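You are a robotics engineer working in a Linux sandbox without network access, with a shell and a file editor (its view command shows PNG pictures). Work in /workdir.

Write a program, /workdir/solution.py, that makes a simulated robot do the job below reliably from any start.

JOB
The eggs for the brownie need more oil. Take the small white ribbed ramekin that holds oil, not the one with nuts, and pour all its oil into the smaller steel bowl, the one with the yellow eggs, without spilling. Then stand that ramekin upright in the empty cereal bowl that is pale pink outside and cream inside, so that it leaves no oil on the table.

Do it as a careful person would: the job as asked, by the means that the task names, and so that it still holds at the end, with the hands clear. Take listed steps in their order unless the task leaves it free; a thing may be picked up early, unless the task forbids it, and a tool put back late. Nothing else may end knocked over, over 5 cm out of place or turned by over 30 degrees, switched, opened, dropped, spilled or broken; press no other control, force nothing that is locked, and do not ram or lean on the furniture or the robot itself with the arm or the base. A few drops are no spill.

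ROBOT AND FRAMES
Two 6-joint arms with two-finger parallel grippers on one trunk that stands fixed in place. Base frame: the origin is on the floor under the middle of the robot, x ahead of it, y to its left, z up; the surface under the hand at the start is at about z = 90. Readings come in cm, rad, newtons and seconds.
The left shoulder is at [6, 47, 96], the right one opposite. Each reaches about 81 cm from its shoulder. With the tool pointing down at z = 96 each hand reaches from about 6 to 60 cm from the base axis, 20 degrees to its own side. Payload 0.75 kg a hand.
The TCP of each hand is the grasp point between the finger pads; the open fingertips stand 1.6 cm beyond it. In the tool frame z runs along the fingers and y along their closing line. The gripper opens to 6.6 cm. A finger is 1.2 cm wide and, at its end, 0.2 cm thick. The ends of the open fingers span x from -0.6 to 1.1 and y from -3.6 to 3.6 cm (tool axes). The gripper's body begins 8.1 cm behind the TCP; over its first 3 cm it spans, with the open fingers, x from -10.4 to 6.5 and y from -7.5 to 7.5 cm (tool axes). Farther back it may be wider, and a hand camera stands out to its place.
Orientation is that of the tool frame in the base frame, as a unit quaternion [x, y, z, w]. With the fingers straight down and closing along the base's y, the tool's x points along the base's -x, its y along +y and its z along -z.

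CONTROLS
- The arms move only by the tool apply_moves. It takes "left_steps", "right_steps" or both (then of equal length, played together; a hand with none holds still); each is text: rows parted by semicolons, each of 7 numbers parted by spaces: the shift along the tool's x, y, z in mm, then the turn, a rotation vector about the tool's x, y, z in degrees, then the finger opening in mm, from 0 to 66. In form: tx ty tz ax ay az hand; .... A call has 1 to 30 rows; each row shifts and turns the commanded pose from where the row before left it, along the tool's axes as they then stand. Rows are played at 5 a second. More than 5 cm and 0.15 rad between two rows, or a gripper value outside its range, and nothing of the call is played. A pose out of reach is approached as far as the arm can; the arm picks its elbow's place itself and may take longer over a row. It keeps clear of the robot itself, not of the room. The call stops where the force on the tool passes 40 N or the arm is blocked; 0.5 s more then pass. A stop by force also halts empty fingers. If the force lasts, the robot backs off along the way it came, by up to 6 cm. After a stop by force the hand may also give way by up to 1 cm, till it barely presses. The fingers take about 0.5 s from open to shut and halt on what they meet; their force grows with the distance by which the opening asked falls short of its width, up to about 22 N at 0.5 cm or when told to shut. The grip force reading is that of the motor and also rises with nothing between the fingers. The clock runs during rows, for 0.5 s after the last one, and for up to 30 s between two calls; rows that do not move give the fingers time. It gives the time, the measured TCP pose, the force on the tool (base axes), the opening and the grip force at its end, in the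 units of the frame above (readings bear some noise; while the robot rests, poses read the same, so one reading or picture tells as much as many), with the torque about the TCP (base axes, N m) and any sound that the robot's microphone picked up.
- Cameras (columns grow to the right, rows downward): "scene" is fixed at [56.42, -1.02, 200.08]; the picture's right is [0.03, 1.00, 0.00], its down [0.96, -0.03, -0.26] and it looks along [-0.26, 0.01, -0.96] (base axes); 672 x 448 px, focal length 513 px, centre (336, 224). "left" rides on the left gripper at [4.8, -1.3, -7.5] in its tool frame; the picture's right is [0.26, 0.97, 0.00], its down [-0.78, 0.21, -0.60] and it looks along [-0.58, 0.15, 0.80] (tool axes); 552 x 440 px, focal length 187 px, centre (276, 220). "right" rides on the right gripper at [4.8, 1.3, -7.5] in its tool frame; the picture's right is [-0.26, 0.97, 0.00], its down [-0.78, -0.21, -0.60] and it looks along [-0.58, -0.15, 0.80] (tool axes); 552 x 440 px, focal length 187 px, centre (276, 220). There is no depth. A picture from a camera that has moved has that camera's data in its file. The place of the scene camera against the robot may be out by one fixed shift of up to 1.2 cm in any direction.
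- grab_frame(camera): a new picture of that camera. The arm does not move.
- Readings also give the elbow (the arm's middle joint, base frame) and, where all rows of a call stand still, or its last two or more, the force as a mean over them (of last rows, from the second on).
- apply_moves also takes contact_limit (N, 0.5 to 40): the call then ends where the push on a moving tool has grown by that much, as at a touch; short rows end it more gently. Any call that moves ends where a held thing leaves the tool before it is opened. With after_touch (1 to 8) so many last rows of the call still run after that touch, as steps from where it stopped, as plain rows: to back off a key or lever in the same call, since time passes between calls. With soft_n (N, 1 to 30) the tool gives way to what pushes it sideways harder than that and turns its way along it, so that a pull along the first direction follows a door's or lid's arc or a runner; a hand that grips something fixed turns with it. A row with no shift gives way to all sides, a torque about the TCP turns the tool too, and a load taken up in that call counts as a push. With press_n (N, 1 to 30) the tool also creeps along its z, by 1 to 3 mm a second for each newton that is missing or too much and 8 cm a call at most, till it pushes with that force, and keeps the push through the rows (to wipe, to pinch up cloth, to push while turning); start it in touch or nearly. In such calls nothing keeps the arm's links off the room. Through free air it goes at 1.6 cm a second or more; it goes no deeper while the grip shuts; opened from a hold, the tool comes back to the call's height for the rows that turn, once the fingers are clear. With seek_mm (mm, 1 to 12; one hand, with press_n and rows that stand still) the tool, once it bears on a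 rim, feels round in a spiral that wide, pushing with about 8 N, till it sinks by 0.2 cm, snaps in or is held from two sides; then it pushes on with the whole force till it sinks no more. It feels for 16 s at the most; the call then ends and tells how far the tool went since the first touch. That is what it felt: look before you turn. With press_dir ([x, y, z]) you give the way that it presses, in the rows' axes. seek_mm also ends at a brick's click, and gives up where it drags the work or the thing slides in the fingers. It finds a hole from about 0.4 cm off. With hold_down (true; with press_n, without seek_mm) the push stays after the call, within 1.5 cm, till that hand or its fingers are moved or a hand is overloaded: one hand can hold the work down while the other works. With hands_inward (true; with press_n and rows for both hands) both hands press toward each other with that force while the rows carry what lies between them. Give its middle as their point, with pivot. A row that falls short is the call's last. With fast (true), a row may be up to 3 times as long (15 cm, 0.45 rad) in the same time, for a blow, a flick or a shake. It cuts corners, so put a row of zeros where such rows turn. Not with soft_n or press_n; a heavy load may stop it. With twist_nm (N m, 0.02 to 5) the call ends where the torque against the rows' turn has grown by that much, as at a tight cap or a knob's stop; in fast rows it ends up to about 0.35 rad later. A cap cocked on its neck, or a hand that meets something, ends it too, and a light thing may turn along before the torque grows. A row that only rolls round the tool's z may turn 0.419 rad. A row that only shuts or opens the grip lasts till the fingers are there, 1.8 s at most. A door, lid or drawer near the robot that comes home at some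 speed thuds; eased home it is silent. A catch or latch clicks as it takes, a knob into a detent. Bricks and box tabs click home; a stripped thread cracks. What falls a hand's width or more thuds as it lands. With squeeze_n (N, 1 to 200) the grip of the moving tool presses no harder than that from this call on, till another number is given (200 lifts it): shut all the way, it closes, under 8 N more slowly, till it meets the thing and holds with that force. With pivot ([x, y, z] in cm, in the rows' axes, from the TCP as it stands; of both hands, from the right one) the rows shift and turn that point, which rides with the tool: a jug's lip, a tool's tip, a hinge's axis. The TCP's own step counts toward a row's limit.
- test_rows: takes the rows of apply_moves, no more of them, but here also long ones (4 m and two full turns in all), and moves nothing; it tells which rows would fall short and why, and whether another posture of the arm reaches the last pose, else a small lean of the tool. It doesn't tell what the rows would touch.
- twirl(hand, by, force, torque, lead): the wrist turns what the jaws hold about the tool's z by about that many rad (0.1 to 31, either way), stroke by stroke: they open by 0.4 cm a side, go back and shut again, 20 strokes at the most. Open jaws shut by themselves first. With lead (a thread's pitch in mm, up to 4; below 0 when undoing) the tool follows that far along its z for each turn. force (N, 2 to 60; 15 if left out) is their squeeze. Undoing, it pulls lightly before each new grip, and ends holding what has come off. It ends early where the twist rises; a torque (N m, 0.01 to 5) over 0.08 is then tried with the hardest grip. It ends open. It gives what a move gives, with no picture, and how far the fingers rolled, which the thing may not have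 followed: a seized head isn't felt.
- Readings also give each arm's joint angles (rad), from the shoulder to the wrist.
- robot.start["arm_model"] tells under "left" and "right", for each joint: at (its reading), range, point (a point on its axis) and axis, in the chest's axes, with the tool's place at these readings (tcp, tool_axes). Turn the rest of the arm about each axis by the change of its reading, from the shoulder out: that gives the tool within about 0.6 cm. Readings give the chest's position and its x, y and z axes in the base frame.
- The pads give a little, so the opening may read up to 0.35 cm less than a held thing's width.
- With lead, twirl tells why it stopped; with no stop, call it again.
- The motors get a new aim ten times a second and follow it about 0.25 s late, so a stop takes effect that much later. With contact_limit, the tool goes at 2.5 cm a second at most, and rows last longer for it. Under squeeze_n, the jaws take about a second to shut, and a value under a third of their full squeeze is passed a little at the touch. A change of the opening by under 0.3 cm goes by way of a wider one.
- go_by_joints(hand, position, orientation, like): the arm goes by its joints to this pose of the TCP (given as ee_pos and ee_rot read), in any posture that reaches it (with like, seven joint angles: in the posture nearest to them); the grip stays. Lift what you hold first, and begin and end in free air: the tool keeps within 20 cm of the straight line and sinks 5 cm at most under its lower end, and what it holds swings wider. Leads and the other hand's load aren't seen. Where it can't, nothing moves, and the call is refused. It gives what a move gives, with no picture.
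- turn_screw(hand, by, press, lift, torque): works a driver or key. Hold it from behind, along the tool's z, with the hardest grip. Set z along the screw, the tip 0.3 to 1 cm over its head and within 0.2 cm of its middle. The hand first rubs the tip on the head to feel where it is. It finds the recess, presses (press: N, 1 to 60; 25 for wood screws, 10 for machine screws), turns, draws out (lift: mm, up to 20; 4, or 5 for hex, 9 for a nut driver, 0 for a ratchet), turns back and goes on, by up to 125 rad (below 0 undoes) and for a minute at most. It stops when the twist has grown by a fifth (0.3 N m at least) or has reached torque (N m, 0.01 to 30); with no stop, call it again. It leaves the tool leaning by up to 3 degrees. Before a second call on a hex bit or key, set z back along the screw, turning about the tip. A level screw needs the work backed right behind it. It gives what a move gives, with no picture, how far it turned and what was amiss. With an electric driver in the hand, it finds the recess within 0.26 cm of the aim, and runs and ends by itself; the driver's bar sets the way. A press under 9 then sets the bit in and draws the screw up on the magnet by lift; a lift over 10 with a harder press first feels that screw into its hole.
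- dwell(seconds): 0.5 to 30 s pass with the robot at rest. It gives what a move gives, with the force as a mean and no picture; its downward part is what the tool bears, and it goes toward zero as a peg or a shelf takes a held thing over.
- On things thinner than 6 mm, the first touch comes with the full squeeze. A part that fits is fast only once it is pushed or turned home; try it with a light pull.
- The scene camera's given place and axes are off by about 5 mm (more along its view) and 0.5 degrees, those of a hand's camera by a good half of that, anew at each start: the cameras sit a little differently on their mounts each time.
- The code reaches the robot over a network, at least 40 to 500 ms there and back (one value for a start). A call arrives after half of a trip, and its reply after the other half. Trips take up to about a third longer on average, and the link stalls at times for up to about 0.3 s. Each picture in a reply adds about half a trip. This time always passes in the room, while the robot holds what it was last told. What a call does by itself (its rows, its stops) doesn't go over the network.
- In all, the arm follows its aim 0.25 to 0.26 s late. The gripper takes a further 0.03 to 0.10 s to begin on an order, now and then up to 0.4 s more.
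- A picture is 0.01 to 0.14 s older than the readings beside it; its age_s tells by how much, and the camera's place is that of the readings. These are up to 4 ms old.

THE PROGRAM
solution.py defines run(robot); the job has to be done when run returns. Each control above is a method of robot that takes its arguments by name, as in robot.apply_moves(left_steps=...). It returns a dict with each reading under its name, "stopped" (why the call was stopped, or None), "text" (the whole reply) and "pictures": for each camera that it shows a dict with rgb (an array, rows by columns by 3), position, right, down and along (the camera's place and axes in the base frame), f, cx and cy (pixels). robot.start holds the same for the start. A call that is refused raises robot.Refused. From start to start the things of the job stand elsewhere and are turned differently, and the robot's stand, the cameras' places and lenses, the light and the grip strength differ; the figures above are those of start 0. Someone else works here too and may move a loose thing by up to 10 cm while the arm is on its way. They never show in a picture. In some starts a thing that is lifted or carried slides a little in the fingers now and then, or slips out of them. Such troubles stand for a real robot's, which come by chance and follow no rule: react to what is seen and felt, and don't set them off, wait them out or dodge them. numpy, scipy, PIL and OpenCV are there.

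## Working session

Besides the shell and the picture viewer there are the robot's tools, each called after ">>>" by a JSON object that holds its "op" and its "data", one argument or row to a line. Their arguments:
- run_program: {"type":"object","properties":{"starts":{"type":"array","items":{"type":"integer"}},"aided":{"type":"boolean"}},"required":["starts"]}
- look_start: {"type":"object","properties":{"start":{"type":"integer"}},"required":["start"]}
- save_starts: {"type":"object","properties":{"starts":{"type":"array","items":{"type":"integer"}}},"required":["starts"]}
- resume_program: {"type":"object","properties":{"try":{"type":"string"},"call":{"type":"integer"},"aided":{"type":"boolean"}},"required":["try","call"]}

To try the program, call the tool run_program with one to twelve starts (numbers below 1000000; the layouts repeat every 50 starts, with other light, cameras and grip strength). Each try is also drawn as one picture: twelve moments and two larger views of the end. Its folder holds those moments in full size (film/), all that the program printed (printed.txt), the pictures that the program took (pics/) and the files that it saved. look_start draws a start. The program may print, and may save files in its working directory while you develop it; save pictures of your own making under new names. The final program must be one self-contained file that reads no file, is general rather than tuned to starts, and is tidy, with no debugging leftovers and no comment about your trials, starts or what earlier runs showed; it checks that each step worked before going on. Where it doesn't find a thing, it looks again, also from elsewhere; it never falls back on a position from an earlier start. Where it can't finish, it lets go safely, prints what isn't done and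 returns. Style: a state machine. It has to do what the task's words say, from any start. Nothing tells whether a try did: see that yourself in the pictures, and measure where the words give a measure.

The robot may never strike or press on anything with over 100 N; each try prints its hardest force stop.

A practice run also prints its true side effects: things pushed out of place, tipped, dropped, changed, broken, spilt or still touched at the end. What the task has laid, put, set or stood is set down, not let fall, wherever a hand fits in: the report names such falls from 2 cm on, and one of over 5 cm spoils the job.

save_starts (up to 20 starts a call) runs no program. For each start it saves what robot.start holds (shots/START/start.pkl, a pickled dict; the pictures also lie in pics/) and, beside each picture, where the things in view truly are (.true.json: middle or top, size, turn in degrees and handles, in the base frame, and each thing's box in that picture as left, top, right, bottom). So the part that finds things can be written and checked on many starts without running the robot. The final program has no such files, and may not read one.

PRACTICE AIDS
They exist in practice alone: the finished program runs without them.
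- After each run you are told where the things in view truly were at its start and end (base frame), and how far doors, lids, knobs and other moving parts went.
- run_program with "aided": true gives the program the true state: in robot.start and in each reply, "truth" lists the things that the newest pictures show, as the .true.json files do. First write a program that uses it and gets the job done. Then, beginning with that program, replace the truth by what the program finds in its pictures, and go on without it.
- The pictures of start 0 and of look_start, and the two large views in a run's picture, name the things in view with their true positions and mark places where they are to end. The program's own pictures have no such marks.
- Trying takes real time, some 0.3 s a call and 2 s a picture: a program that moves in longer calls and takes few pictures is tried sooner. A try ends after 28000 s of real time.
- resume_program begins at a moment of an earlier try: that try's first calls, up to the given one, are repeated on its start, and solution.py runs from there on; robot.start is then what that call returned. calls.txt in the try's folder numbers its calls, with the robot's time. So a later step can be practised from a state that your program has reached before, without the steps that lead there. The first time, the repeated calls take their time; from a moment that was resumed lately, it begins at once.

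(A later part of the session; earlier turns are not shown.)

>>> {"op": "run_program", "data": {
  "starts": [40,41,42,43,44,45,46,47,48,49],
  "aided": false
}}

```text
start 40: the program ran to its end; ended at 157 s after 69 calls; force stops 0; side effects: none; picture: runs/030_start40/film.png
truly, at the start (base frame, cm): oil dish middle [35.5, 3.6, 92.3], turned -13.0 degrees; small mixing bowl middle [53.2, 13.9, 95.0], turned 90.0 degrees; pink bowl top [59.2, -7.9, 90.7], turned 24.0 degrees; silicone spatula middle [46.5, -44.5, 90.6], turned -178.0 degrees; whisk middle [47.5, -54.0, 92.7], turned 168.0 degrees; cake tin middle [46.5, -28.5, 93.7], turned 90.0 degrees; large mixing bowl middle [57.2, 38.4, 96.1], turned 90.0 degrees; small hanging ring middle [45.3, 20.1, 96.5], turned to 90.0 degrees (shut 8.0, open 100.0); fork middle [62.3, 44.4, 98.0], turned -111.0 degrees; hazelnut dish middle [47.0, 74.5, 92.3], turned 90.0 degrees; lid middle [39.0, 85.0, 102.0], turned 75.0 degrees; serving tray middle [56.9, 27.2, 91.5], turned 90.0 degrees; wooden spoon middle [64.5, -49.5, 90.8], turned 93.0 degrees; cocoa tin middle [39.0, 85.0, 96.3], turned 75.0 degrees
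truly, at the end (base frame, cm): oil dish middle [58.9, -7.8, 94.1], turned -30.0 degrees; small mixing bowl middle [53.2, 13.9, 95.0], turned 90.0 degrees; pink bowl top [58.8, -7.8, 90.7], turned 18.0 degrees; silicone spatula middle [46.5, -44.5, 90.6], turned -178.0 degrees; whisk middle [47.5, -54.0, 92.7], turned 168.0 degrees; large mixing bowl middle [57.2, 38.4, 96.1], turned 90.0 degrees; small hanging ring middle [45.3, 20.1, 96.5], turned to 90.0 degrees (shut 8.0, open 100.0); cake tin middle [46.5, -28.5, 93.7], turned 90.0 degrees; fork middle [62.3, 44.3, 98.0], turned -110.0 degrees; hazelnut dish middle [47.0, 74.5, 92.3], turned 90.0 degrees; lid middle [39.0, 85.0, 102.0], turned 75.0 degrees; serving tray middle [56.9, 27.2, 91.5], turned 90.0 degrees; cocoa tin middle [39.0, 85.0, 96.3], turned 75.0 degrees; wooden spoon middle [64.5, -49.5, 90.8], turned 93.0 degrees
truly, parts that move: small hanging ring turns from 8 (shut) to 100 (open) degrees: 90 at the start, 90 to 90 on the way, 90 at the end; large hanging ring turns from 8 (shut) to 100 (open) degrees: 33 at the start, 33 to 34.7 on the way, 34.7 at the end
lift: stopped in row 9 (right hand): the held thing left the tool; the commanded pose is now the measured one

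start 41: the program ran to its end; ended at 112 s after 45 calls; force stops 0; side effects: none; picture: runs/030_start41/film.png
truly, at the start (base frame, cm): oil dish middle [30.5, -2.6, 92.3], turned -96.0 degrees; small mixing bowl middle [48.2, 8.9, 95.0], turned 90.0 degrees; pink bowl top [43.6, -12.9, 90.7], turned 93.0 degrees; cereal bowl middle [43.6, -12.9, 93.1], turned 93.0 degrees; large mixing bowl middle [52.2, 33.4, 96.1], turned 90.0 degrees; fork middle [57.3, 39.4, 98.0], turned -111.0 degrees; cake tin middle [41.5, -33.5, 93.7], turned 90.0 degrees; lid middle [34.0, 80.0, 102.0], turned 75.0 degrees; hazelnut dish middle [42.0, 69.5, 92.3], turned 90.0 degrees; small hanging ring middle [40.3, 15.1, 96.5], turned to 90.0 degrees (shut 8.0, open 100.0); cocoa tin middle [34.0, 80.0, 96.3], turned 75.0 degrees; fork middle [51.7, 7.1, 95.6], turned 170.0 degrees; serving tray middle [51.9, 22.2, 91.5], turned 90.0 degrees
truly, at the end (base frame, cm): oil dish middle [43.4, -12.8, 94.1], turned -113.0 degrees; small mixing bowl middle [48.2, 8.9, 95.0], turned 90.0 degrees; pink bowl top [43.4, -12.8, 90.7], turned 92.0 degrees; silicone spatula middle [41.5, -49.5, 90.6], turned -178.0 degrees; cake tin middle [41.5, -33.5, 93.7], turned 90.0 degrees; whisk middle [42.5, -59.0, 92.7], turned 168.0 degrees; large mixing bowl middle [52.2, 33.4, 96.1], turned 90.0 degrees; fork middle [57.3, 39.3, 98.0], turned -110.0 degrees; lid middle [34.0, 80.0, 102.0], turned 75.0 degrees; hazelnut dish middle [42.0, 69.5, 92.3], turned 90.0 degrees; wooden spoon middle [59.5, -54.5, 90.8], turned 93.0 degrees; small hanging ring middle [40.3, 15.1, 96.5], turned to 90.0 degrees (shut 8.0, open 100.0); cocoa tin middle [34.0, 80.0, 96.3],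 turned 75.0 degrees; serving tray middle [51.9, 22.2, 91.5], turned 90.0 degrees; cereal bowl middle [43.4, -12.8, 93.1], turned 92.0 degrees
truly, parts that move: small hanging ring turns from 8 (shut) to 100 (open) degrees: 90 at the start, 90 to 90 on the way, 90 at the end

start 42: the program ran to its end; ended at 104 s after 45 calls; force stops 0; side effects: none; picture: runs/030_start42/film.png
truly, at the start (base frame, cm): oil dish middle [30.0, 12.4, 92.3], turned -1.0 degrees; small mixing bowl middle [48.2, 8.9, 95.0], turned 90.0 degrees; pink bowl top [51.9, -14.1, 90.7], turned -10.0 degrees; silicone spatula middle [41.5, -49.5, 90.6], turned -178.0 degrees; cake tin middle [41.5, -33.5, 93.7], turned 90.0 degrees; whisk middle [42.5, -59.0, 92.7], turned 168.0 degrees; large mixing bowl middle [52.2, 33.4, 96.1], turned 90.0 degrees; fork middle [57.3, 39.4, 98.0], turned -111.0 degrees; hazelnut dish middle [42.0, 69.5, 92.3], turned 90.0 degrees; lid middle [34.0, 80.0, 102.0], turned 75.0 degrees; small hanging ring middle [40.3, 15.1, 96.5], turned to 90.0 degrees (shut 8.0, open 100.0); cocoa tin middle [34.0, 80.0, 96.3], turned 75.0 degrees; wooden spoon middle [59.5, -54.5, 90.8], turned 93.0 degrees; serving tray middle [51.9, 22.2, 91.5], turned 90.0 degrees; large hanging ring middle [63.2, 23.3, 99.2], turned to 33.0 degrees (shut 8.0, open 100.0)
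truly, at the end (base frame, cm): oil dish middle [51.7, -13.8, 94.0], turned -26.0 degrees; small mixing bowl middle [48.2, 8.9, 95.0], turned 90.0 degrees; pink bowl top [51.8, -13.9, 90.7], turned -10.0 degrees; silicone spatula middle [41.5, -49.5, 90.6], turned -178.0 degrees; cake tin middle [41.5, -33.5, 93.7], turned 90.0 degrees; large mixing bowl middle [52.2, 33.4, 96.1], turned 90.0 degrees; fork middle [57.3, 39.3, 98.0], turned -110.0 degrees; whisk middle [42.5, -59.0, 92.7], turned 168.0 degrees; hazelnut dish middle [42.0, 69.5, 92.3], turned 90.0 degrees; lid middle [34.0, 80.0, 102.0], turned 75.0 degrees; small hanging ring middle [40.3, 15.1, 96.5], turned to 90.0 degrees (shut 8.0, open 100.0); cocoa tin middle [34.0, 80.0, 96.3], turned 75.0 degrees; wooden spoon middle [59.5, -54.5, 90.8], turned 93.0 degrees; serving tray middle [51.9, 22.2, 91.5], turned 90.0 degrees; large hanging ring middle [63.2, 23.4, 99.2], turned to 34.6 degrees (shut 8.0, open 100.0)
truly, parts that move: small hanging ring turns from 8 (shut) to 100 (open) degrees: 90 at the start, 90 to 90 on the way, 90 at the end; large hanging ring turns from 8 (shut) to 100 (open) degrees: 33 at the start, 33 to 34.6 on the way, 34.6 at the end

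start 43: the program ran to its end; ended at 104 s after 46 calls; force stops 0; side effects: none; picture: runs/030_start43/film.png
truly, at the start (base frame, cm): oil dish middle [30.6, 5.2, 92.3], turned -79.0 degrees; small mixing bowl middle [48.2, 8.9, 95.0], turned 90.0 degrees; pink bowl top [59.6, -11.6, 90.7], turned -176.0 degrees; silicone spatula middle [41.5, -49.5, 90.6], turned -178.0 degrees; cake tin middle [41.5, -33.5, 93.7], turned 90.0 degrees; whisk middle [42.5, -59.0, 92.7], turned 168.0 degrees; large mixing bowl middle [52.2, 33.4, 96.1], turned 90.0 degrees; fork middle [57.3, 39.4, 98.0], turned -111.0 degrees; hazelnut dish middle [42.0, 69.5, 92.3], turned 90.0 degrees; lid middle [34.0, 80.0, 102.0], turned 75.0 degrees; small hanging ring middle [40.3, 15.1, 96.5], turned to 90.0 degrees (shut 8.0, open 100.0); cocoa tin middle [34.0, 80.0, 96.3], turned 75.0 degrees; wooden spoon middle [59.5, -54.5, 90.8], turned 93.0 degrees; serving tray middle [51.9, 22.2, 91.5], turned 90.0 degrees; large hanging ring middle [63.2, 23.3, 99.2], turned to 33.0 degrees (shut 8.0, open 100.0)
truly, at the end (base frame, cm): oil dish middle [59.3, -11.4, 94.1], turned -108.0 degrees; small mixing bowl middle [48.2, 8.9, 95.0], turned 90.0 degrees; pink bowl top [59.2, -11.4, 90.7], turned -177.0 degrees; silicone spatula middle [41.5, -49.5, 90.6], turned -178.0 degrees; cake tin middle [41.5, -33.5, 93.7], turned 90.0 degrees; large mixing bowl middle [52.2, 33.4, 96.1], turned 90.0 degrees; fork middle [57.3, 39.3, 98.0], turned -110.0 degrees; whisk middle [42.5, -59.0, 92.7], turned 168.0 degrees; hazelnut dish middle [42.0, 69.5, 92.3], turned 90.0 degrees; lid middle [34.0, 80.0, 102.0], turned 75.0 degrees; cocoa tin middle [34.0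, 80.0, 96.3], turned 75.0 degrees; small hanging ring middle [40.3, 15.1, 96.5], turned to 90.0 degrees (shut 8.0, open 100.0); wooden spoon middle [59.5, -54.5, 90.8], turned 93.0 degrees; serving tray middle [51.9, 22.2, 91.5], turned 90.0 degrees; large hanging ring middle [63.2, 23.4, 99.2], turned to 34.6 degrees (shut 8.0, open 100.0)
truly, parts that move: small hanging ring turns from 8 (shut) to 100 (open) degrees: 90 at the start, 90 to 90 on the way, 90 at the end; large hanging ring turns from 8 (shut) to 100 (open) degrees: 33 at the start, 33 to 34.6 on the way, 34.6 at the end; split ring turns from -70 (shut) to 70 (open) degrees: 0 at the start, 0 to 0 on the way, 0 at the end

start 44: the program ran to its end; ended at 112 s after 44 calls; force stops 0; side effects: none; picture: runs/030_start44/film.png
truly, at the start (base frame, cm): oil dish middle [30.7, -0.9, 92.3], turned -94.0 degrees; small mixing bowl middle [48.2, 8.9, 95.0], turned 90.0 degrees; pink bowl top [46.9, -13.1, 90.7], turned 81.0 degrees; cereal bowl middle [46.9, -13.1, 93.1], turned 81.0 degrees; large mixing bowl middle [52.2, 33.4, 96.1], turned 90.0 degrees; fork middle [57.3, 39.4, 98.0], turned -111.0 degrees; cake tin middle [41.5, -33.5, 93.7], turned 90.0 degrees; lid middle [34.0, 80.0, 102.0], turned 75.0 degrees; hazelnut dish middle [42.0, 69.5, 92.3], turned 90.0 degrees; small hanging ring middle [40.3, 15.1, 96.5], turned to 90.0 degrees (shut 8.0, open 100.0); cocoa tin middle [34.0, 80.0, 96.3], turned 75.0 degrees; fork middle [51.7, 7.1, 95.6], turned 170.0 degrees; serving tray middle [51.9, 22.2, 91.5], turned 90.0 degrees
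truly, at the end (base frame, cm): oil dish middle [46.4, -12.9, 94.1], turned -114.0 degrees; small mixing bowl middle [48.2, 8.9, 95.0], turned 90.0 degrees; pink bowl top [46.6, -13.0, 90.7], turned 81.0 degrees; silicone spatula middle [41.5, -49.5, 90.6], turned -178.0 degrees; cake tin middle [41.5, -33.5, 93.7], turned 90.0 degrees; whisk middle [42.5, -59.0, 92.7], turned 168.0 degrees; large mixing bowl middle [52.2, 33.4, 96.1], turned 90.0 degrees; fork middle [57.3, 39.3, 98.0], turned -110.0 degrees; lid middle [34.0, 80.0, 102.0], turned 75.0 degrees; hazelnut dish middle [42.0, 69.5, 92.3], turned 90.0 degrees; wooden spoon middle [59.5, -54.5, 90.8], turned 93.0 degrees; small hanging ring middle [40.3, 15.1, 96.5], turned to 90.0 degrees (shut 8.0, open 100.0); cocoa tin middle [34.0, 80.0, 96.3], turned 75.0 degrees; serving tray middle [51.9, 22.2, 91.5], turned 90.0 degrees
truly, parts that move: small hanging ring turns from 8 (shut) to 100 (open) degrees: 90 at the start, 90 to 90 on the way, 90 at the end; large hanging ring turns from 8 (shut) to 100 (open) degrees: 33 at the start, 33 to 34.5 on the way, 34.5 at the end; split ring turns from -70 (shut) to 70 (open) degrees: 0 at the start, 0 to 0 on the way, 0 at the end

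start 45: the program ran to its end; ended at 112 s after 44 calls; force stops 0; side effects: none; picture: runs/030_start45/film.png
truly, at the start (base frame, cm): oil dish middle [30.8, -6.0, 92.3], turned -81.0 degrees; small mixing bowl middle [48.2, 8.9, 95.0], turned 90.0 degrees; pink bowl top [46.9, -12.2, 90.7], turned -166.0 degrees; silicone spatula middle [41.5, -49.5, 90.6], turned -178.0 degrees; cake tin middle [41.5, -33.5, 93.7], turned 90.0 degrees; whisk middle [42.5, -59.0, 92.7], turned 168.0 degrees; large mixing bowl middle [52.2, 33.4, 96.1], turned 90.0 degrees; fork middle [57.3, 39.4, 98.0], turned -111.0 degrees; hazelnut dish middle [42.0, 69.5, 92.3], turned 90.0 degrees; lid middle [34.0, 80.0, 102.0], turned 75.0 degrees; small hanging ring middle [40.3, 15.1, 96.5], turned to 90.0 degrees (shut 8.0, open 100.0); cocoa tin middle [34.0, 80.0, 96.3], turned 75.0 degrees; wooden spoon middle [59.5, -54.5, 90.8], turned 93.0 degrees; serving tray middle [51.9, 22.2, 91.5], turned 90.0 degrees
truly, at the end (base frame, cm): oil dish middle [46.7, -12.2, 94.0], turned -90.0 degrees; small mixing bowl middle [48.2, 8.9, 95.0], turned 90.0 degrees; pink bowl top [46.8, -12.1, 90.7], turned -167.0 degrees; silicone spatula middle [41.5, -49.5, 90.6], turned -178.0 degrees; cake tin middle [41.5, -33.5, 93.7], turned 90.0 degrees; large mixing bowl middle [52.2, 33.4, 96.1], turned 90.0 degrees; fork middle [57.3, 39.3, 98.0], turned -110.0 degrees; whisk middle [42.5, -59.0, 92.7], turned 168.0 degrees; hazelnut dish middle [42.0, 69.5, 92.3], turned 90.0 degrees; lid middle [34.0, 80.0, 102.0], turned 75.0 degrees; small hanging ring middle [40.3, 15.1, 96.5], turned to 90.0 degrees (shut 8.0, open 100.0); cocoa tin middle [34.0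, 80.0, 96.3], turned 75.0 degrees; wooden spoon middle [59.5, -54.5, 90.8], turned 93.0 degrees; serving tray middle [51.9, 22.2, 91.5], turned 90.0 degrees; large hanging ring middle [63.2, 23.4, 99.2], turned to 34.7 degrees (shut 8.0, open 100.0)
truly, parts that move: small hanging ring turns from 8 (shut) to 100 (open) degrees: 90 at the start, 90 to 90 on the way, 90 at the end; large hanging ring turns from 8 (shut) to 100 (open) degrees: 34.7 at the start, 34.7 to 34.7 on the way, 34.7 at the end

start 46: the program ran to its end; ended at 103 s after 44 calls; force stops 0; side effects: none; picture: runs/030_start46/film.png
truly, at the start (base frame, cm): oil dish middle [32.2, 1.0, 92.3], turned 90.0 degrees; small mixing bowl middle [48.2, 8.9, 95.0], turned 90.0 degrees; pink bowl top [44.7, -12.1, 90.7], turned 5.0 degrees; large mixing bowl middle [52.2, 33.4, 96.1], turned 90.0 degrees; fork middle [57.3, 39.4, 98.0], turned -111.0 degrees; cereal bowl middle [44.7, -12.1, 93.1], turned 5.0 degrees; hazelnut dish middle [42.0, 69.5, 92.3], turned 90.0 degrees; lid middle [34.0, 80.0, 102.0], turned 75.0 degrees; cake tin middle [41.5, -33.5, 93.7], turned 90.0 degrees; small hanging ring middle [40.3, 15.1, 96.5], turned to 90.0 degrees (shut 8.0, open 100.0); cocoa tin middle [34.0, 80.0, 96.3], turned 75.0 degrees; serving tray middle [51.9, 22.2, 91.5], turned 90.0 degrees; fork middle [51.7, 7.1, 95.6], turned 170.0 degrees; large hanging ring middle [63.2, 23.3, 99.2], turned to 33.0 degrees (shut 8.0, open 100.0)
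truly, at the end (base frame, cm): oil dish middle [44.4, -12.0, 94.1], turned 71.0 degrees; small mixing bowl middle [48.2, 8.9, 95.0], turned 90.0 degrees; pink bowl top [44.5, -12.0, 90.7], turned 5.0 degrees; silicone spatula middle [41.5, -49.5, 90.6], turned -178.0 degrees; cake tin middle [41.5, -33.5, 93.7], turned 90.0 degrees; whisk middle [42.5, -59.0, 92.7], turned 168.0 degrees; large mixing bowl middle [52.2, 33.4, 96.1], turned 90.0 degrees; fork middle [57.3, 39.3, 98.0], turned -110.0 degrees; hazelnut dish middle [42.0, 69.5, 92.3], turned 90.0 degrees; lid middle [34.0, 80.0, 102.0], turned 75.0 degrees; small hanging ring middle [40.3, 15.1, 96.5], turned to 90.0 degrees (shut 8.0, open 100.0); cocoa tin middle [34.0, 80.0, 96.3], turned 75.0 degrees; wooden spoon middle [59.5, -54.5, 90.8], turned 93.0 degrees; serving tray middle [51.9, 22.2, 91.5], turned 90.0 degrees; large hanging ring middle [63.2, 23.4, 99.2], turned to 34.5 degrees (shut 8.0, open 100.0)
truly, parts that move: small hanging ring turns from 8 (shut) to 100 (open) degrees: 90 at the start, 90 to 90 on the way, 90 at the end; large hanging ring turns from 8 (shut) to 100 (open) degrees: 33 at the start, 33 to 34.5 on the way, 34.5 at the end

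start 47: the program ran to its end; ended at 107 s after 44 calls; force stops 0; side effects: none; picture: runs/030_start47/film.png
truly, at the start (base frame, cm): oil dish middle [30.8, -1.2, 92.3], turned -2.0 degrees; small mixing bowl middle [48.2, 8.9, 95.0], turned 90.0 degrees; pink bowl top [49.7, -12.4, 90.7], turned 81.0 degrees; large mixing bowl middle [52.2, 33.4, 96.1], turned 90.0 degrees; fork middle [57.3, 39.4, 98.0], turned -111.0 degrees; cereal bowl middle [49.7, -12.4, 93.1], turned 81.0 degrees; lid middle [34.0, 80.0, 102.0], turned 75.0 degrees; hazelnut dish middle [42.0, 69.5, 92.3], turned 90.0 degrees; cake tin middle [41.5, -33.5, 93.7], turned 90.0 degrees; small hanging ring middle [40.3, 15.1, 96.5], turned to 90.0 degrees (shut 8.0, open 100.0); fork middle [51.7, 7.1, 95.6], turned 170.0 degrees; cocoa tin middle [34.0, 80.0, 96.3], turned 75.0 degrees; serving tray middle [51.9, 22.2, 91.5], turned 90.0 degrees
truly, at the end (base frame, cm): oil dish middle [49.4, -12.3, 94.1], turned -37.0 degrees; small mixing bowl middle [48.2, 8.9, 95.0], turned 90.0 degrees; pink bowl top [49.5, -12.3, 90.7], turned 80.0 degrees; silicone spatula middle [41.5, -49.5, 90.6], turned -178.0 degrees; cake tin middle [41.5, -33.5, 93.7], turned 90.0 degrees; whisk middle [42.5, -59.0, 92.7], turned 168.0 degrees; large mixing bowl middle [52.2, 33.4, 96.1], turned 90.0 degrees; fork middle [57.3, 39.3, 98.0], turned -110.0 degrees; lid middle [34.0, 80.0, 102.0], turned 75.0 degrees; hazelnut dish middle [42.0, 69.5, 92.3], turned 90.0 degrees; wooden spoon middle [59.5, -54.5, 90.8], turned 93.0 degrees; small hanging ring middle [40.3, 15.1, 96.5], turned to 90.0 degrees (shut 8.0, open 100.0); cocoa tin middle [34.0, 80.0, 96.3], turned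 75.0 degrees; serving tray middle [51.9, 22.2, 91.5], turned 90.0 degrees
truly, parts that move: small hanging ring turns from 8 (shut) to 100 (open) degrees: 90 at the start, 90 to 90 on the way, 90 at the end; large hanging ring turns from 8 (shut) to 100 (open) degrees: 33 at the start, 33 to 34.4 on the way, 34.4 at the end

start 48: the program ran to its end; ended at 99 s after 43 calls; force stops 0; side effects: none; picture: runs/030_start48/film.png
truly, at the start (base frame, cm): oil dish middle [32.2, 1.0, 92.3], turned 90.0 degrees; small mixing bowl middle [48.2, 8.9, 95.0], turned 90.0 degrees; pink bowl top [42.3, -13.4, 90.7], turned 82.0 degrees; silicone spatula middle [41.5, -49.5, 90.6], turned -178.0 degrees; cake tin middle [41.5, -33.5, 93.7], turned 90.0 degrees; whisk middle [42.5, -59.0, 92.7], turned 168.0 degrees; large mixing bowl middle [52.2, 33.4, 96.1], turned 90.0 degrees; fork middle [57.3, 39.4, 98.0], turned -111.0 degrees; hazelnut dish middle [42.0, 69.5, 92.3], turned 90.0 degrees; lid middle [34.0, 80.0, 102.0], turned 75.0 degrees; cocoa tin middle [34.0, 80.0, 96.3], turned 75.0 degrees; small hanging ring middle [40.3, 15.1, 96.5], turned to 90.0 degrees (shut 8.0, open 100.0); wooden spoon middle [59.5, -54.5, 90.8], turned 93.0 degrees; serving tray middle [51.9, 22.2, 91.5], turned 90.0 degrees; cereal bowl middle [42.3, -13.4, 93.1], turned 82.0 degrees; large hanging ring middle [63.2, 23.3, 99.2], turned to 33.0 degrees (shut 8.0, open 100.0)
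truly, at the end (base frame, cm): oil dish middle [42.0, -13.3, 94.1], turned 65.0 degrees; small mixing bowl middle [48.2, 8.9, 95.0], turned 90.0 degrees; pink bowl top [42.0, -13.4, 90.7], turned 82.0 degrees; silicone spatula middle [41.5, -49.5, 90.6], turned -178.0 degrees; cake tin middle [41.5, -33.5, 93.7], turned 90.0 degrees; large mixing bowl middle [52.2, 33.4, 96.1], turned 90.0 degrees; whisk middle [42.5, -59.0, 92.7], turned 168.0 degrees; fork middle [57.3, 39.3, 98.0], turned -110.0 degrees; hazelnut dish middle [42.0, 69.5, 92.3], turned 90.0 degrees; lid middle [34.0, 80.0, 102.0], turned 75.0 degrees; cocoa tin middle [34.0, 80.0, 96.3], turned 75.0 degrees; small hanging ring middle [40.3, 15.1, 96.5], turned to 90.0 degrees (shut 8.0, open 100.0); wooden spoon middle [59.5, -54.5, 90.8], turned 93.0 degrees; serving tray middle [51.9, 22.2, 91.5], turned 90.0 degrees; cereal bowl middle [42.0, -13.4, 93.1], turned 82.0 degrees; large hanging ring middle [63.2, 23.4, 99.2], turned to 34.5 degrees (shut 8.0, open 100.0)
truly, parts that move: small hanging ring turns from 8 (shut) to 100 (open) degrees: 90 at the start, 90 to 90 on the way, 90 at the end; large hanging ring turns from 8 (shut) to 100 (open) degrees: 33 at the start, 33 to 34.5 on the way, 34.5 at the end; split ring turns from -70 (shut) to 70 (open) degrees: 0 at the start, 0 to 0 on the way, 0 at the end

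start 49: the program ran to its end; ended at 125 s after 49 calls; force stops 0; side effects: none; picture: runs/030_start49/film.png
truly, at the start (base frame, cm): oil dish middle [30.7, 7.3, 92.3], turned -82.0 degrees; small mixing bowl middle [48.2, 13.9, 95.0], turned 90.0 degrees; pink bowl top [50.0, -7.8, 90.7], turned 156.0 degrees; silicone spatula middle [41.5, -44.5, 90.6], turned -178.0 degrees; whisk middle [42.5, -54.0, 92.7], turned 168.0 degrees; large mixing bowl middle [52.2, 38.4, 96.1], turned 90.0 degrees; cake tin middle [41.5, -28.5, 93.7], turned 90.0 degrees; fork middle [57.3, 44.4, 98.0], turned -111.0 degrees; small hanging ring middle [40.3, 20.1, 96.5], turned to 90.0 degrees (shut 8.0, open 100.0); hazelnut dish middle [42.0, 74.5, 92.3], turned 90.0 degrees; wooden spoon middle [59.5, -49.5, 90.8], turned 93.0 degrees; serving tray middle [51.9, 27.2, 91.5], turned 90.0 degrees; lid middle [34.0, 85.0, 102.0], turned 75.0 degrees; cocoa tin middle [34.0, 85.0, 96.3], turned 75.0 degrees
truly, at the end (base frame, cm): oil dish middle [49.6, -7.5, 94.0], turned -101.0 degrees; small mixing bowl middle [48.2, 13.9, 95.0], turned 90.0 degrees; pink bowl top [49.7, -7.6, 90.7], turned 155.0 degrees; silicone spatula middle [41.5, -44.5, 90.6], turned -178.0 degrees; large mixing bowl middle [52.2, 38.4, 96.1], turned 90.0 degrees; whisk middle [42.5, -54.0, 92.7], turned 168.0 degrees; fork middle [57.3, 44.3, 98.0], turned -110.0 degrees; cake tin middle [41.5, -28.5, 93.7], turned 90.0 degrees; small hanging ring middle [40.3, 20.1, 96.5], turned to 90.0 degrees (shut 8.0, open 100.0); hazelnut dish middle [42.0, 74.5, 92.3], turned 90.0 degrees; serving tray middle [51.9, 27.2, 91.5], turned 90.0 degrees; lid middle [34.0,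 85.0, 102.0], turned 75.0 degrees; wooden spoon middle [59.5, -49.5, 90.8], turned 93.0 degrees; cocoa tin middle [34.0, 85.0, 96.3], turned 75.0 degrees
truly, parts that move: small hanging ring turns from 8 (shut) to 100 (open) degrees: 90 at the start, 90 to 90 on the way, 90 at the end; large hanging ring turns from 8 (shut) to 100 (open) degrees: 33.8 at the start, 33.8 to 34.9 on the way, 34.9 at the end
```

```bash
cd /workdir && for s in 40 41 42 43 44 45 46 47 48 49; do echo "== $s"; cat runs/030_start$s/printed.txt; done; ls runs/030_start40 runs/030_start40/film runs/030_start40/pics; cut -c1-160 runs/030_start40/calls.txt
```

```text
== 40
lift: stopped in row 9 (right hand): the held thing left the tool; the commanded pose is now the measured one
== 41
== 42
== 43
== 44
== 45
== 46
== 47
== 48
== 49
runs/030_start40:
calls.txt
film
film.png
pics
printed.txt
solution.py

runs/030_start40/film:
00_0s.png
01_8s.png
02_13s.png
03_32s.png
04_48s.png
05_53s.png
06_75s.png
07_81s.png
08_107s.png
09_121s.png
10_139s.png
11_157s.png

runs/030_start40/pics:
000_left.json
000_left.png
000_right.json
000_right.png
000_scene.json
000_scene.png
002_scene.json
002_scene.png
005_scene.json
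005_scene.png
006_right.json
006_right.png
009_scene.json
009_scene.png
010_right.json
010_right.png
028_scene.json
028_scene.png
031_scene.json
031_scene.png
032_right.json
032_right.png
034_scene.json
034_scene.png
035_right.json
035_right.png
046_right.json
046_right.png
048_right.json
048_right.png
054_scene.json
054_scene.png
056_right.json
056_right.png
060_right.json
060_right.png
065_right.json
065_right.png
068_scene.json
068_scene.png
073_right.json
073_right.png
076_right.json
076_right.png
083_right.json
083_right.png
1 1.0 s apply_moves
2 1.0 s grab_frame
3 7.7 s apply_moves
4 7.8 s grab_frame
5 8.0 s grab_frame
6 13.2 s apply_moves
7 13.2 s grab_frame
8 13.4 s grab_frame
9 15.5 s apply_moves
10 17.3 s apply_moves
11 19.7 s apply_moves
12 21.3 s apply_moves
13 22.5 s apply_moves
14 23.9 s apply_moves
15 24.9 s apply_moves
16 27.6 s apply_moves
17 28.8 s apply_moves
18 32.1 s apply_moves
19 34.3 s apply_moves
20 39.3 s apply_moves
21 40.9 s apply_moves
22 41.0 s grab_frame
23 47.9 s apply_moves
24 47.9 s grab_frame
25 48.1 s grab_frame
26 52.8 s apply_moves
27 52.9 s grab_frame
28 53.0 s grab_frame
29 55.3 s apply_moves
30 57.1 s apply_moves
31 59.5 s apply_moves
32 61.0 s apply_moves
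33 62.0 s apply_moves
34 63.2 s apply_moves
35 64.3 s apply_moves
36 66.7 s apply_moves
37 66.8 s grab_frame
38 71.1 s apply_moves
39 71.2 s grab_frame
40 74.6 s apply_moves
41 78.0 s apply_moves
42 81.3 s apply_moves
43 81.4 s grab_frame
44 84.1 s apply_moves
45 84.2 s grab_frame
46 90.3 s apply_moves
47 94.3 s apply_moves
48 94.4 s grab_frame
49 101.7 s apply_moves
50 107.3 s dwell
51 107.3 s grab_frame
52 114.2 s apply_moves
53 114.2 s grab_frame
54 118.0 s apply_moves
55 121.4 s apply_moves
56 126.0 s apply_moves
57 126.1 s grab_frame
58 130.4 s apply_moves
59 130.5 s grab_frame
60 135.1 s apply_moves
61 137.1 s apply_moves
62 139.3 s apply_moves
63 140.4 s apply_moves
64 143.8 s apply_moves
65 143.9 s grab_frame
66 147.9 s apply_moves
67 149.9 s apply_moves
68 151.9 s apply_moves
69 156.5 s apply_moves
```

View /workdir/runs/030_start40/film.png

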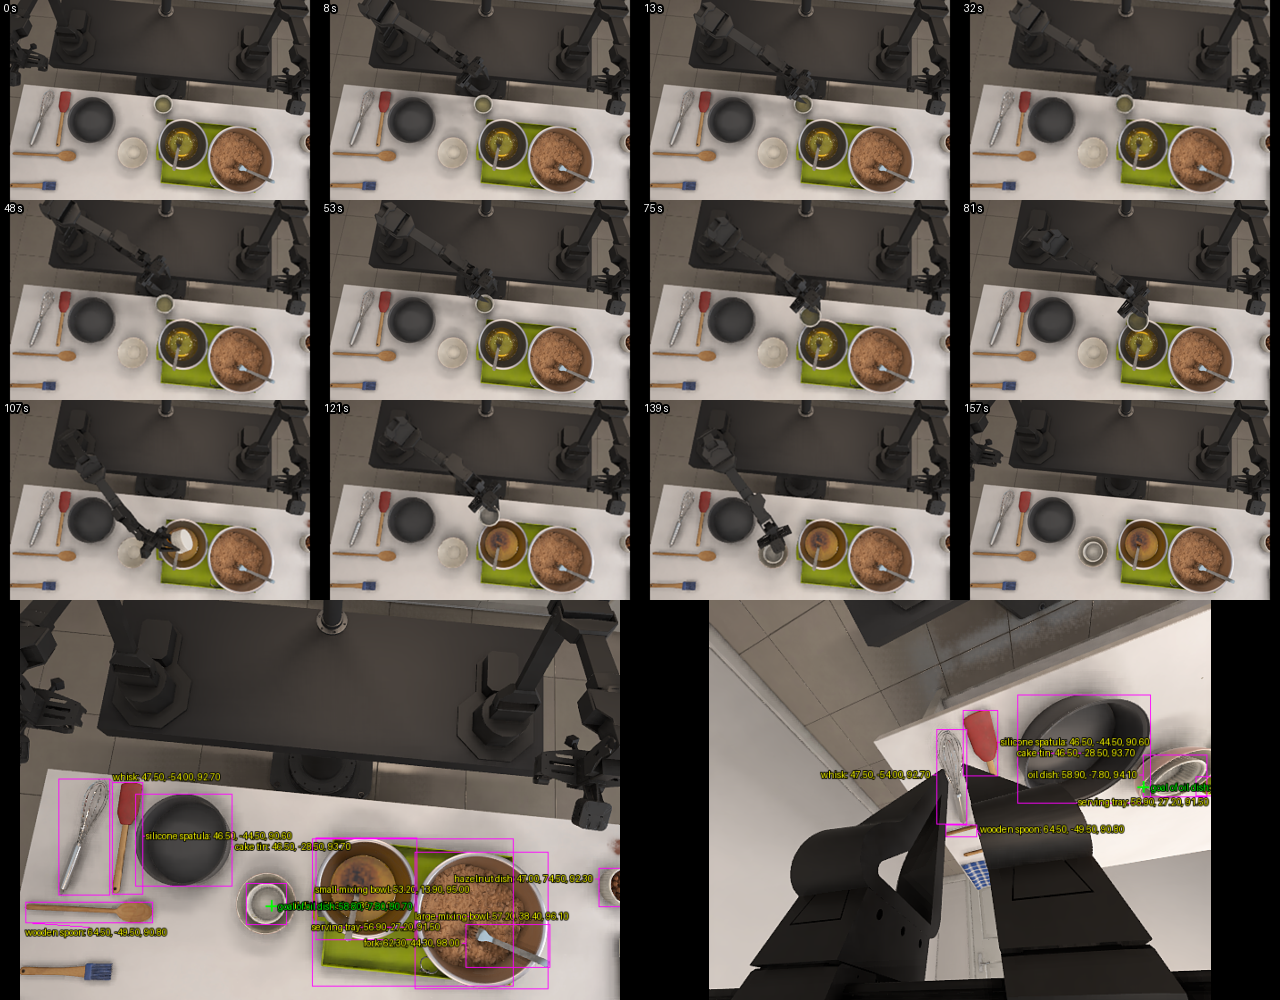

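```bash
cd /workdir && cat > dev/ends.py <<'E'
import glob, cv2, numpy as np
tiles=[]
for s in range(40,50):
    d=f'runs/030_start{s}'
    a=cv2.imread(sorted(glob.glob(d+'/film/*.png'))[-1])
    h,w=a.shape[:2]
    a=a[int(.38*h):int(.92*h), int(.27*w):int(.70*w)]
    a=cv2.resize(a,(380,318),interpolation=cv2.INTER_CUBIC)
    b=cv2.imread(sorted(glob.glob(d+'/pics/*_right.png'))[-1])
    b=cv2.resize(b[40:358,110:490],(380,318))
    t=np.hstack([a,b]); cv2.putText(t,str(s),(5,25),0,0.9,(0,255,255),2); tiles.append(t)
cv2.imwrite('dev/ends_030.png',np.vstack([np.hstack(tiles[i:i+2]) for i in range(0,10,2)]))
E
python3 dev/ends.py; cmp solution.py runs/030_start49/solution.py && echo same; grep -nE "open\(|truth|imwrite|\.save|pickle|start [0-9]" solution.py
```

```text
same
```

View /workdir/dev/ends_030.png

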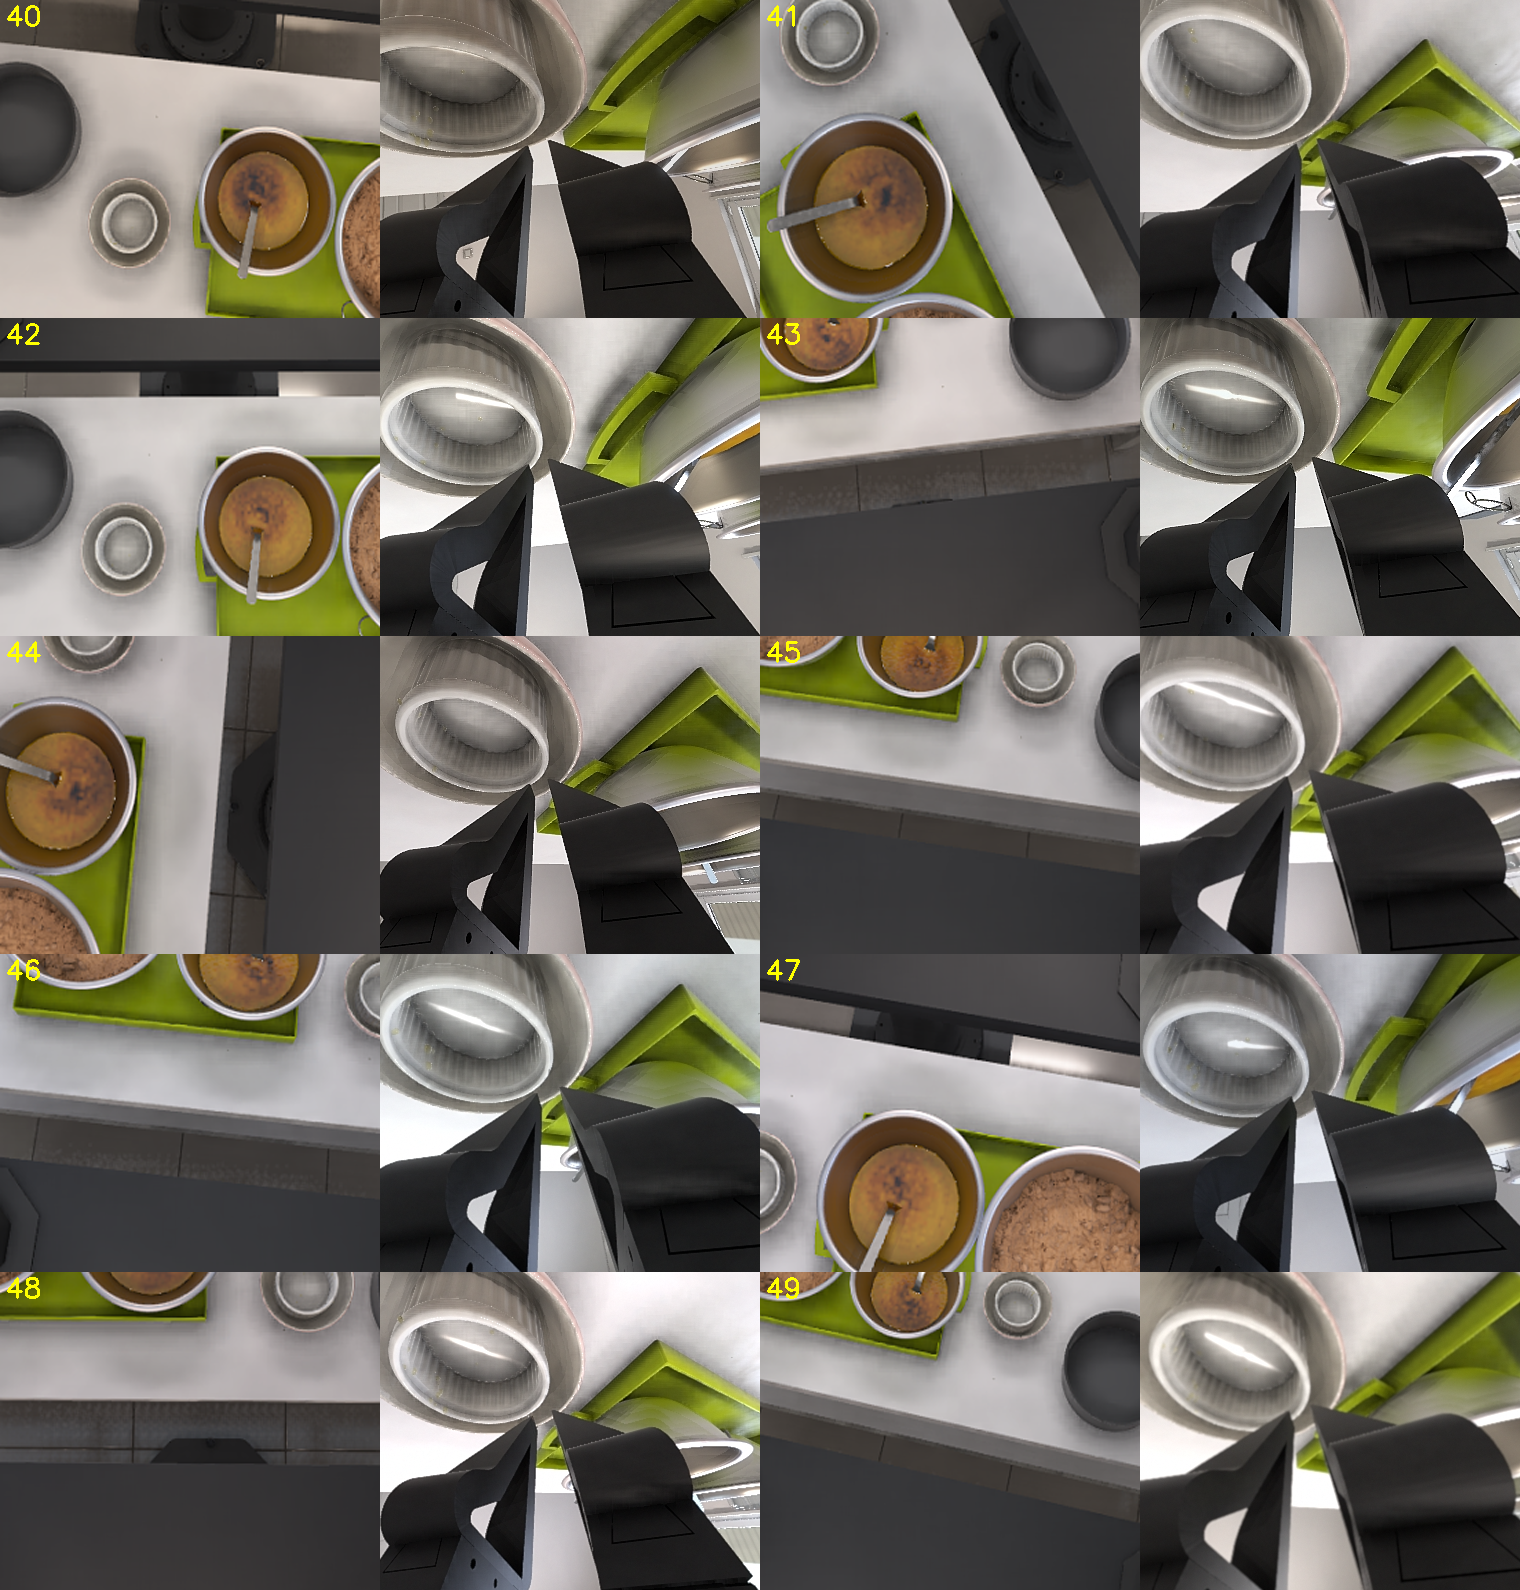

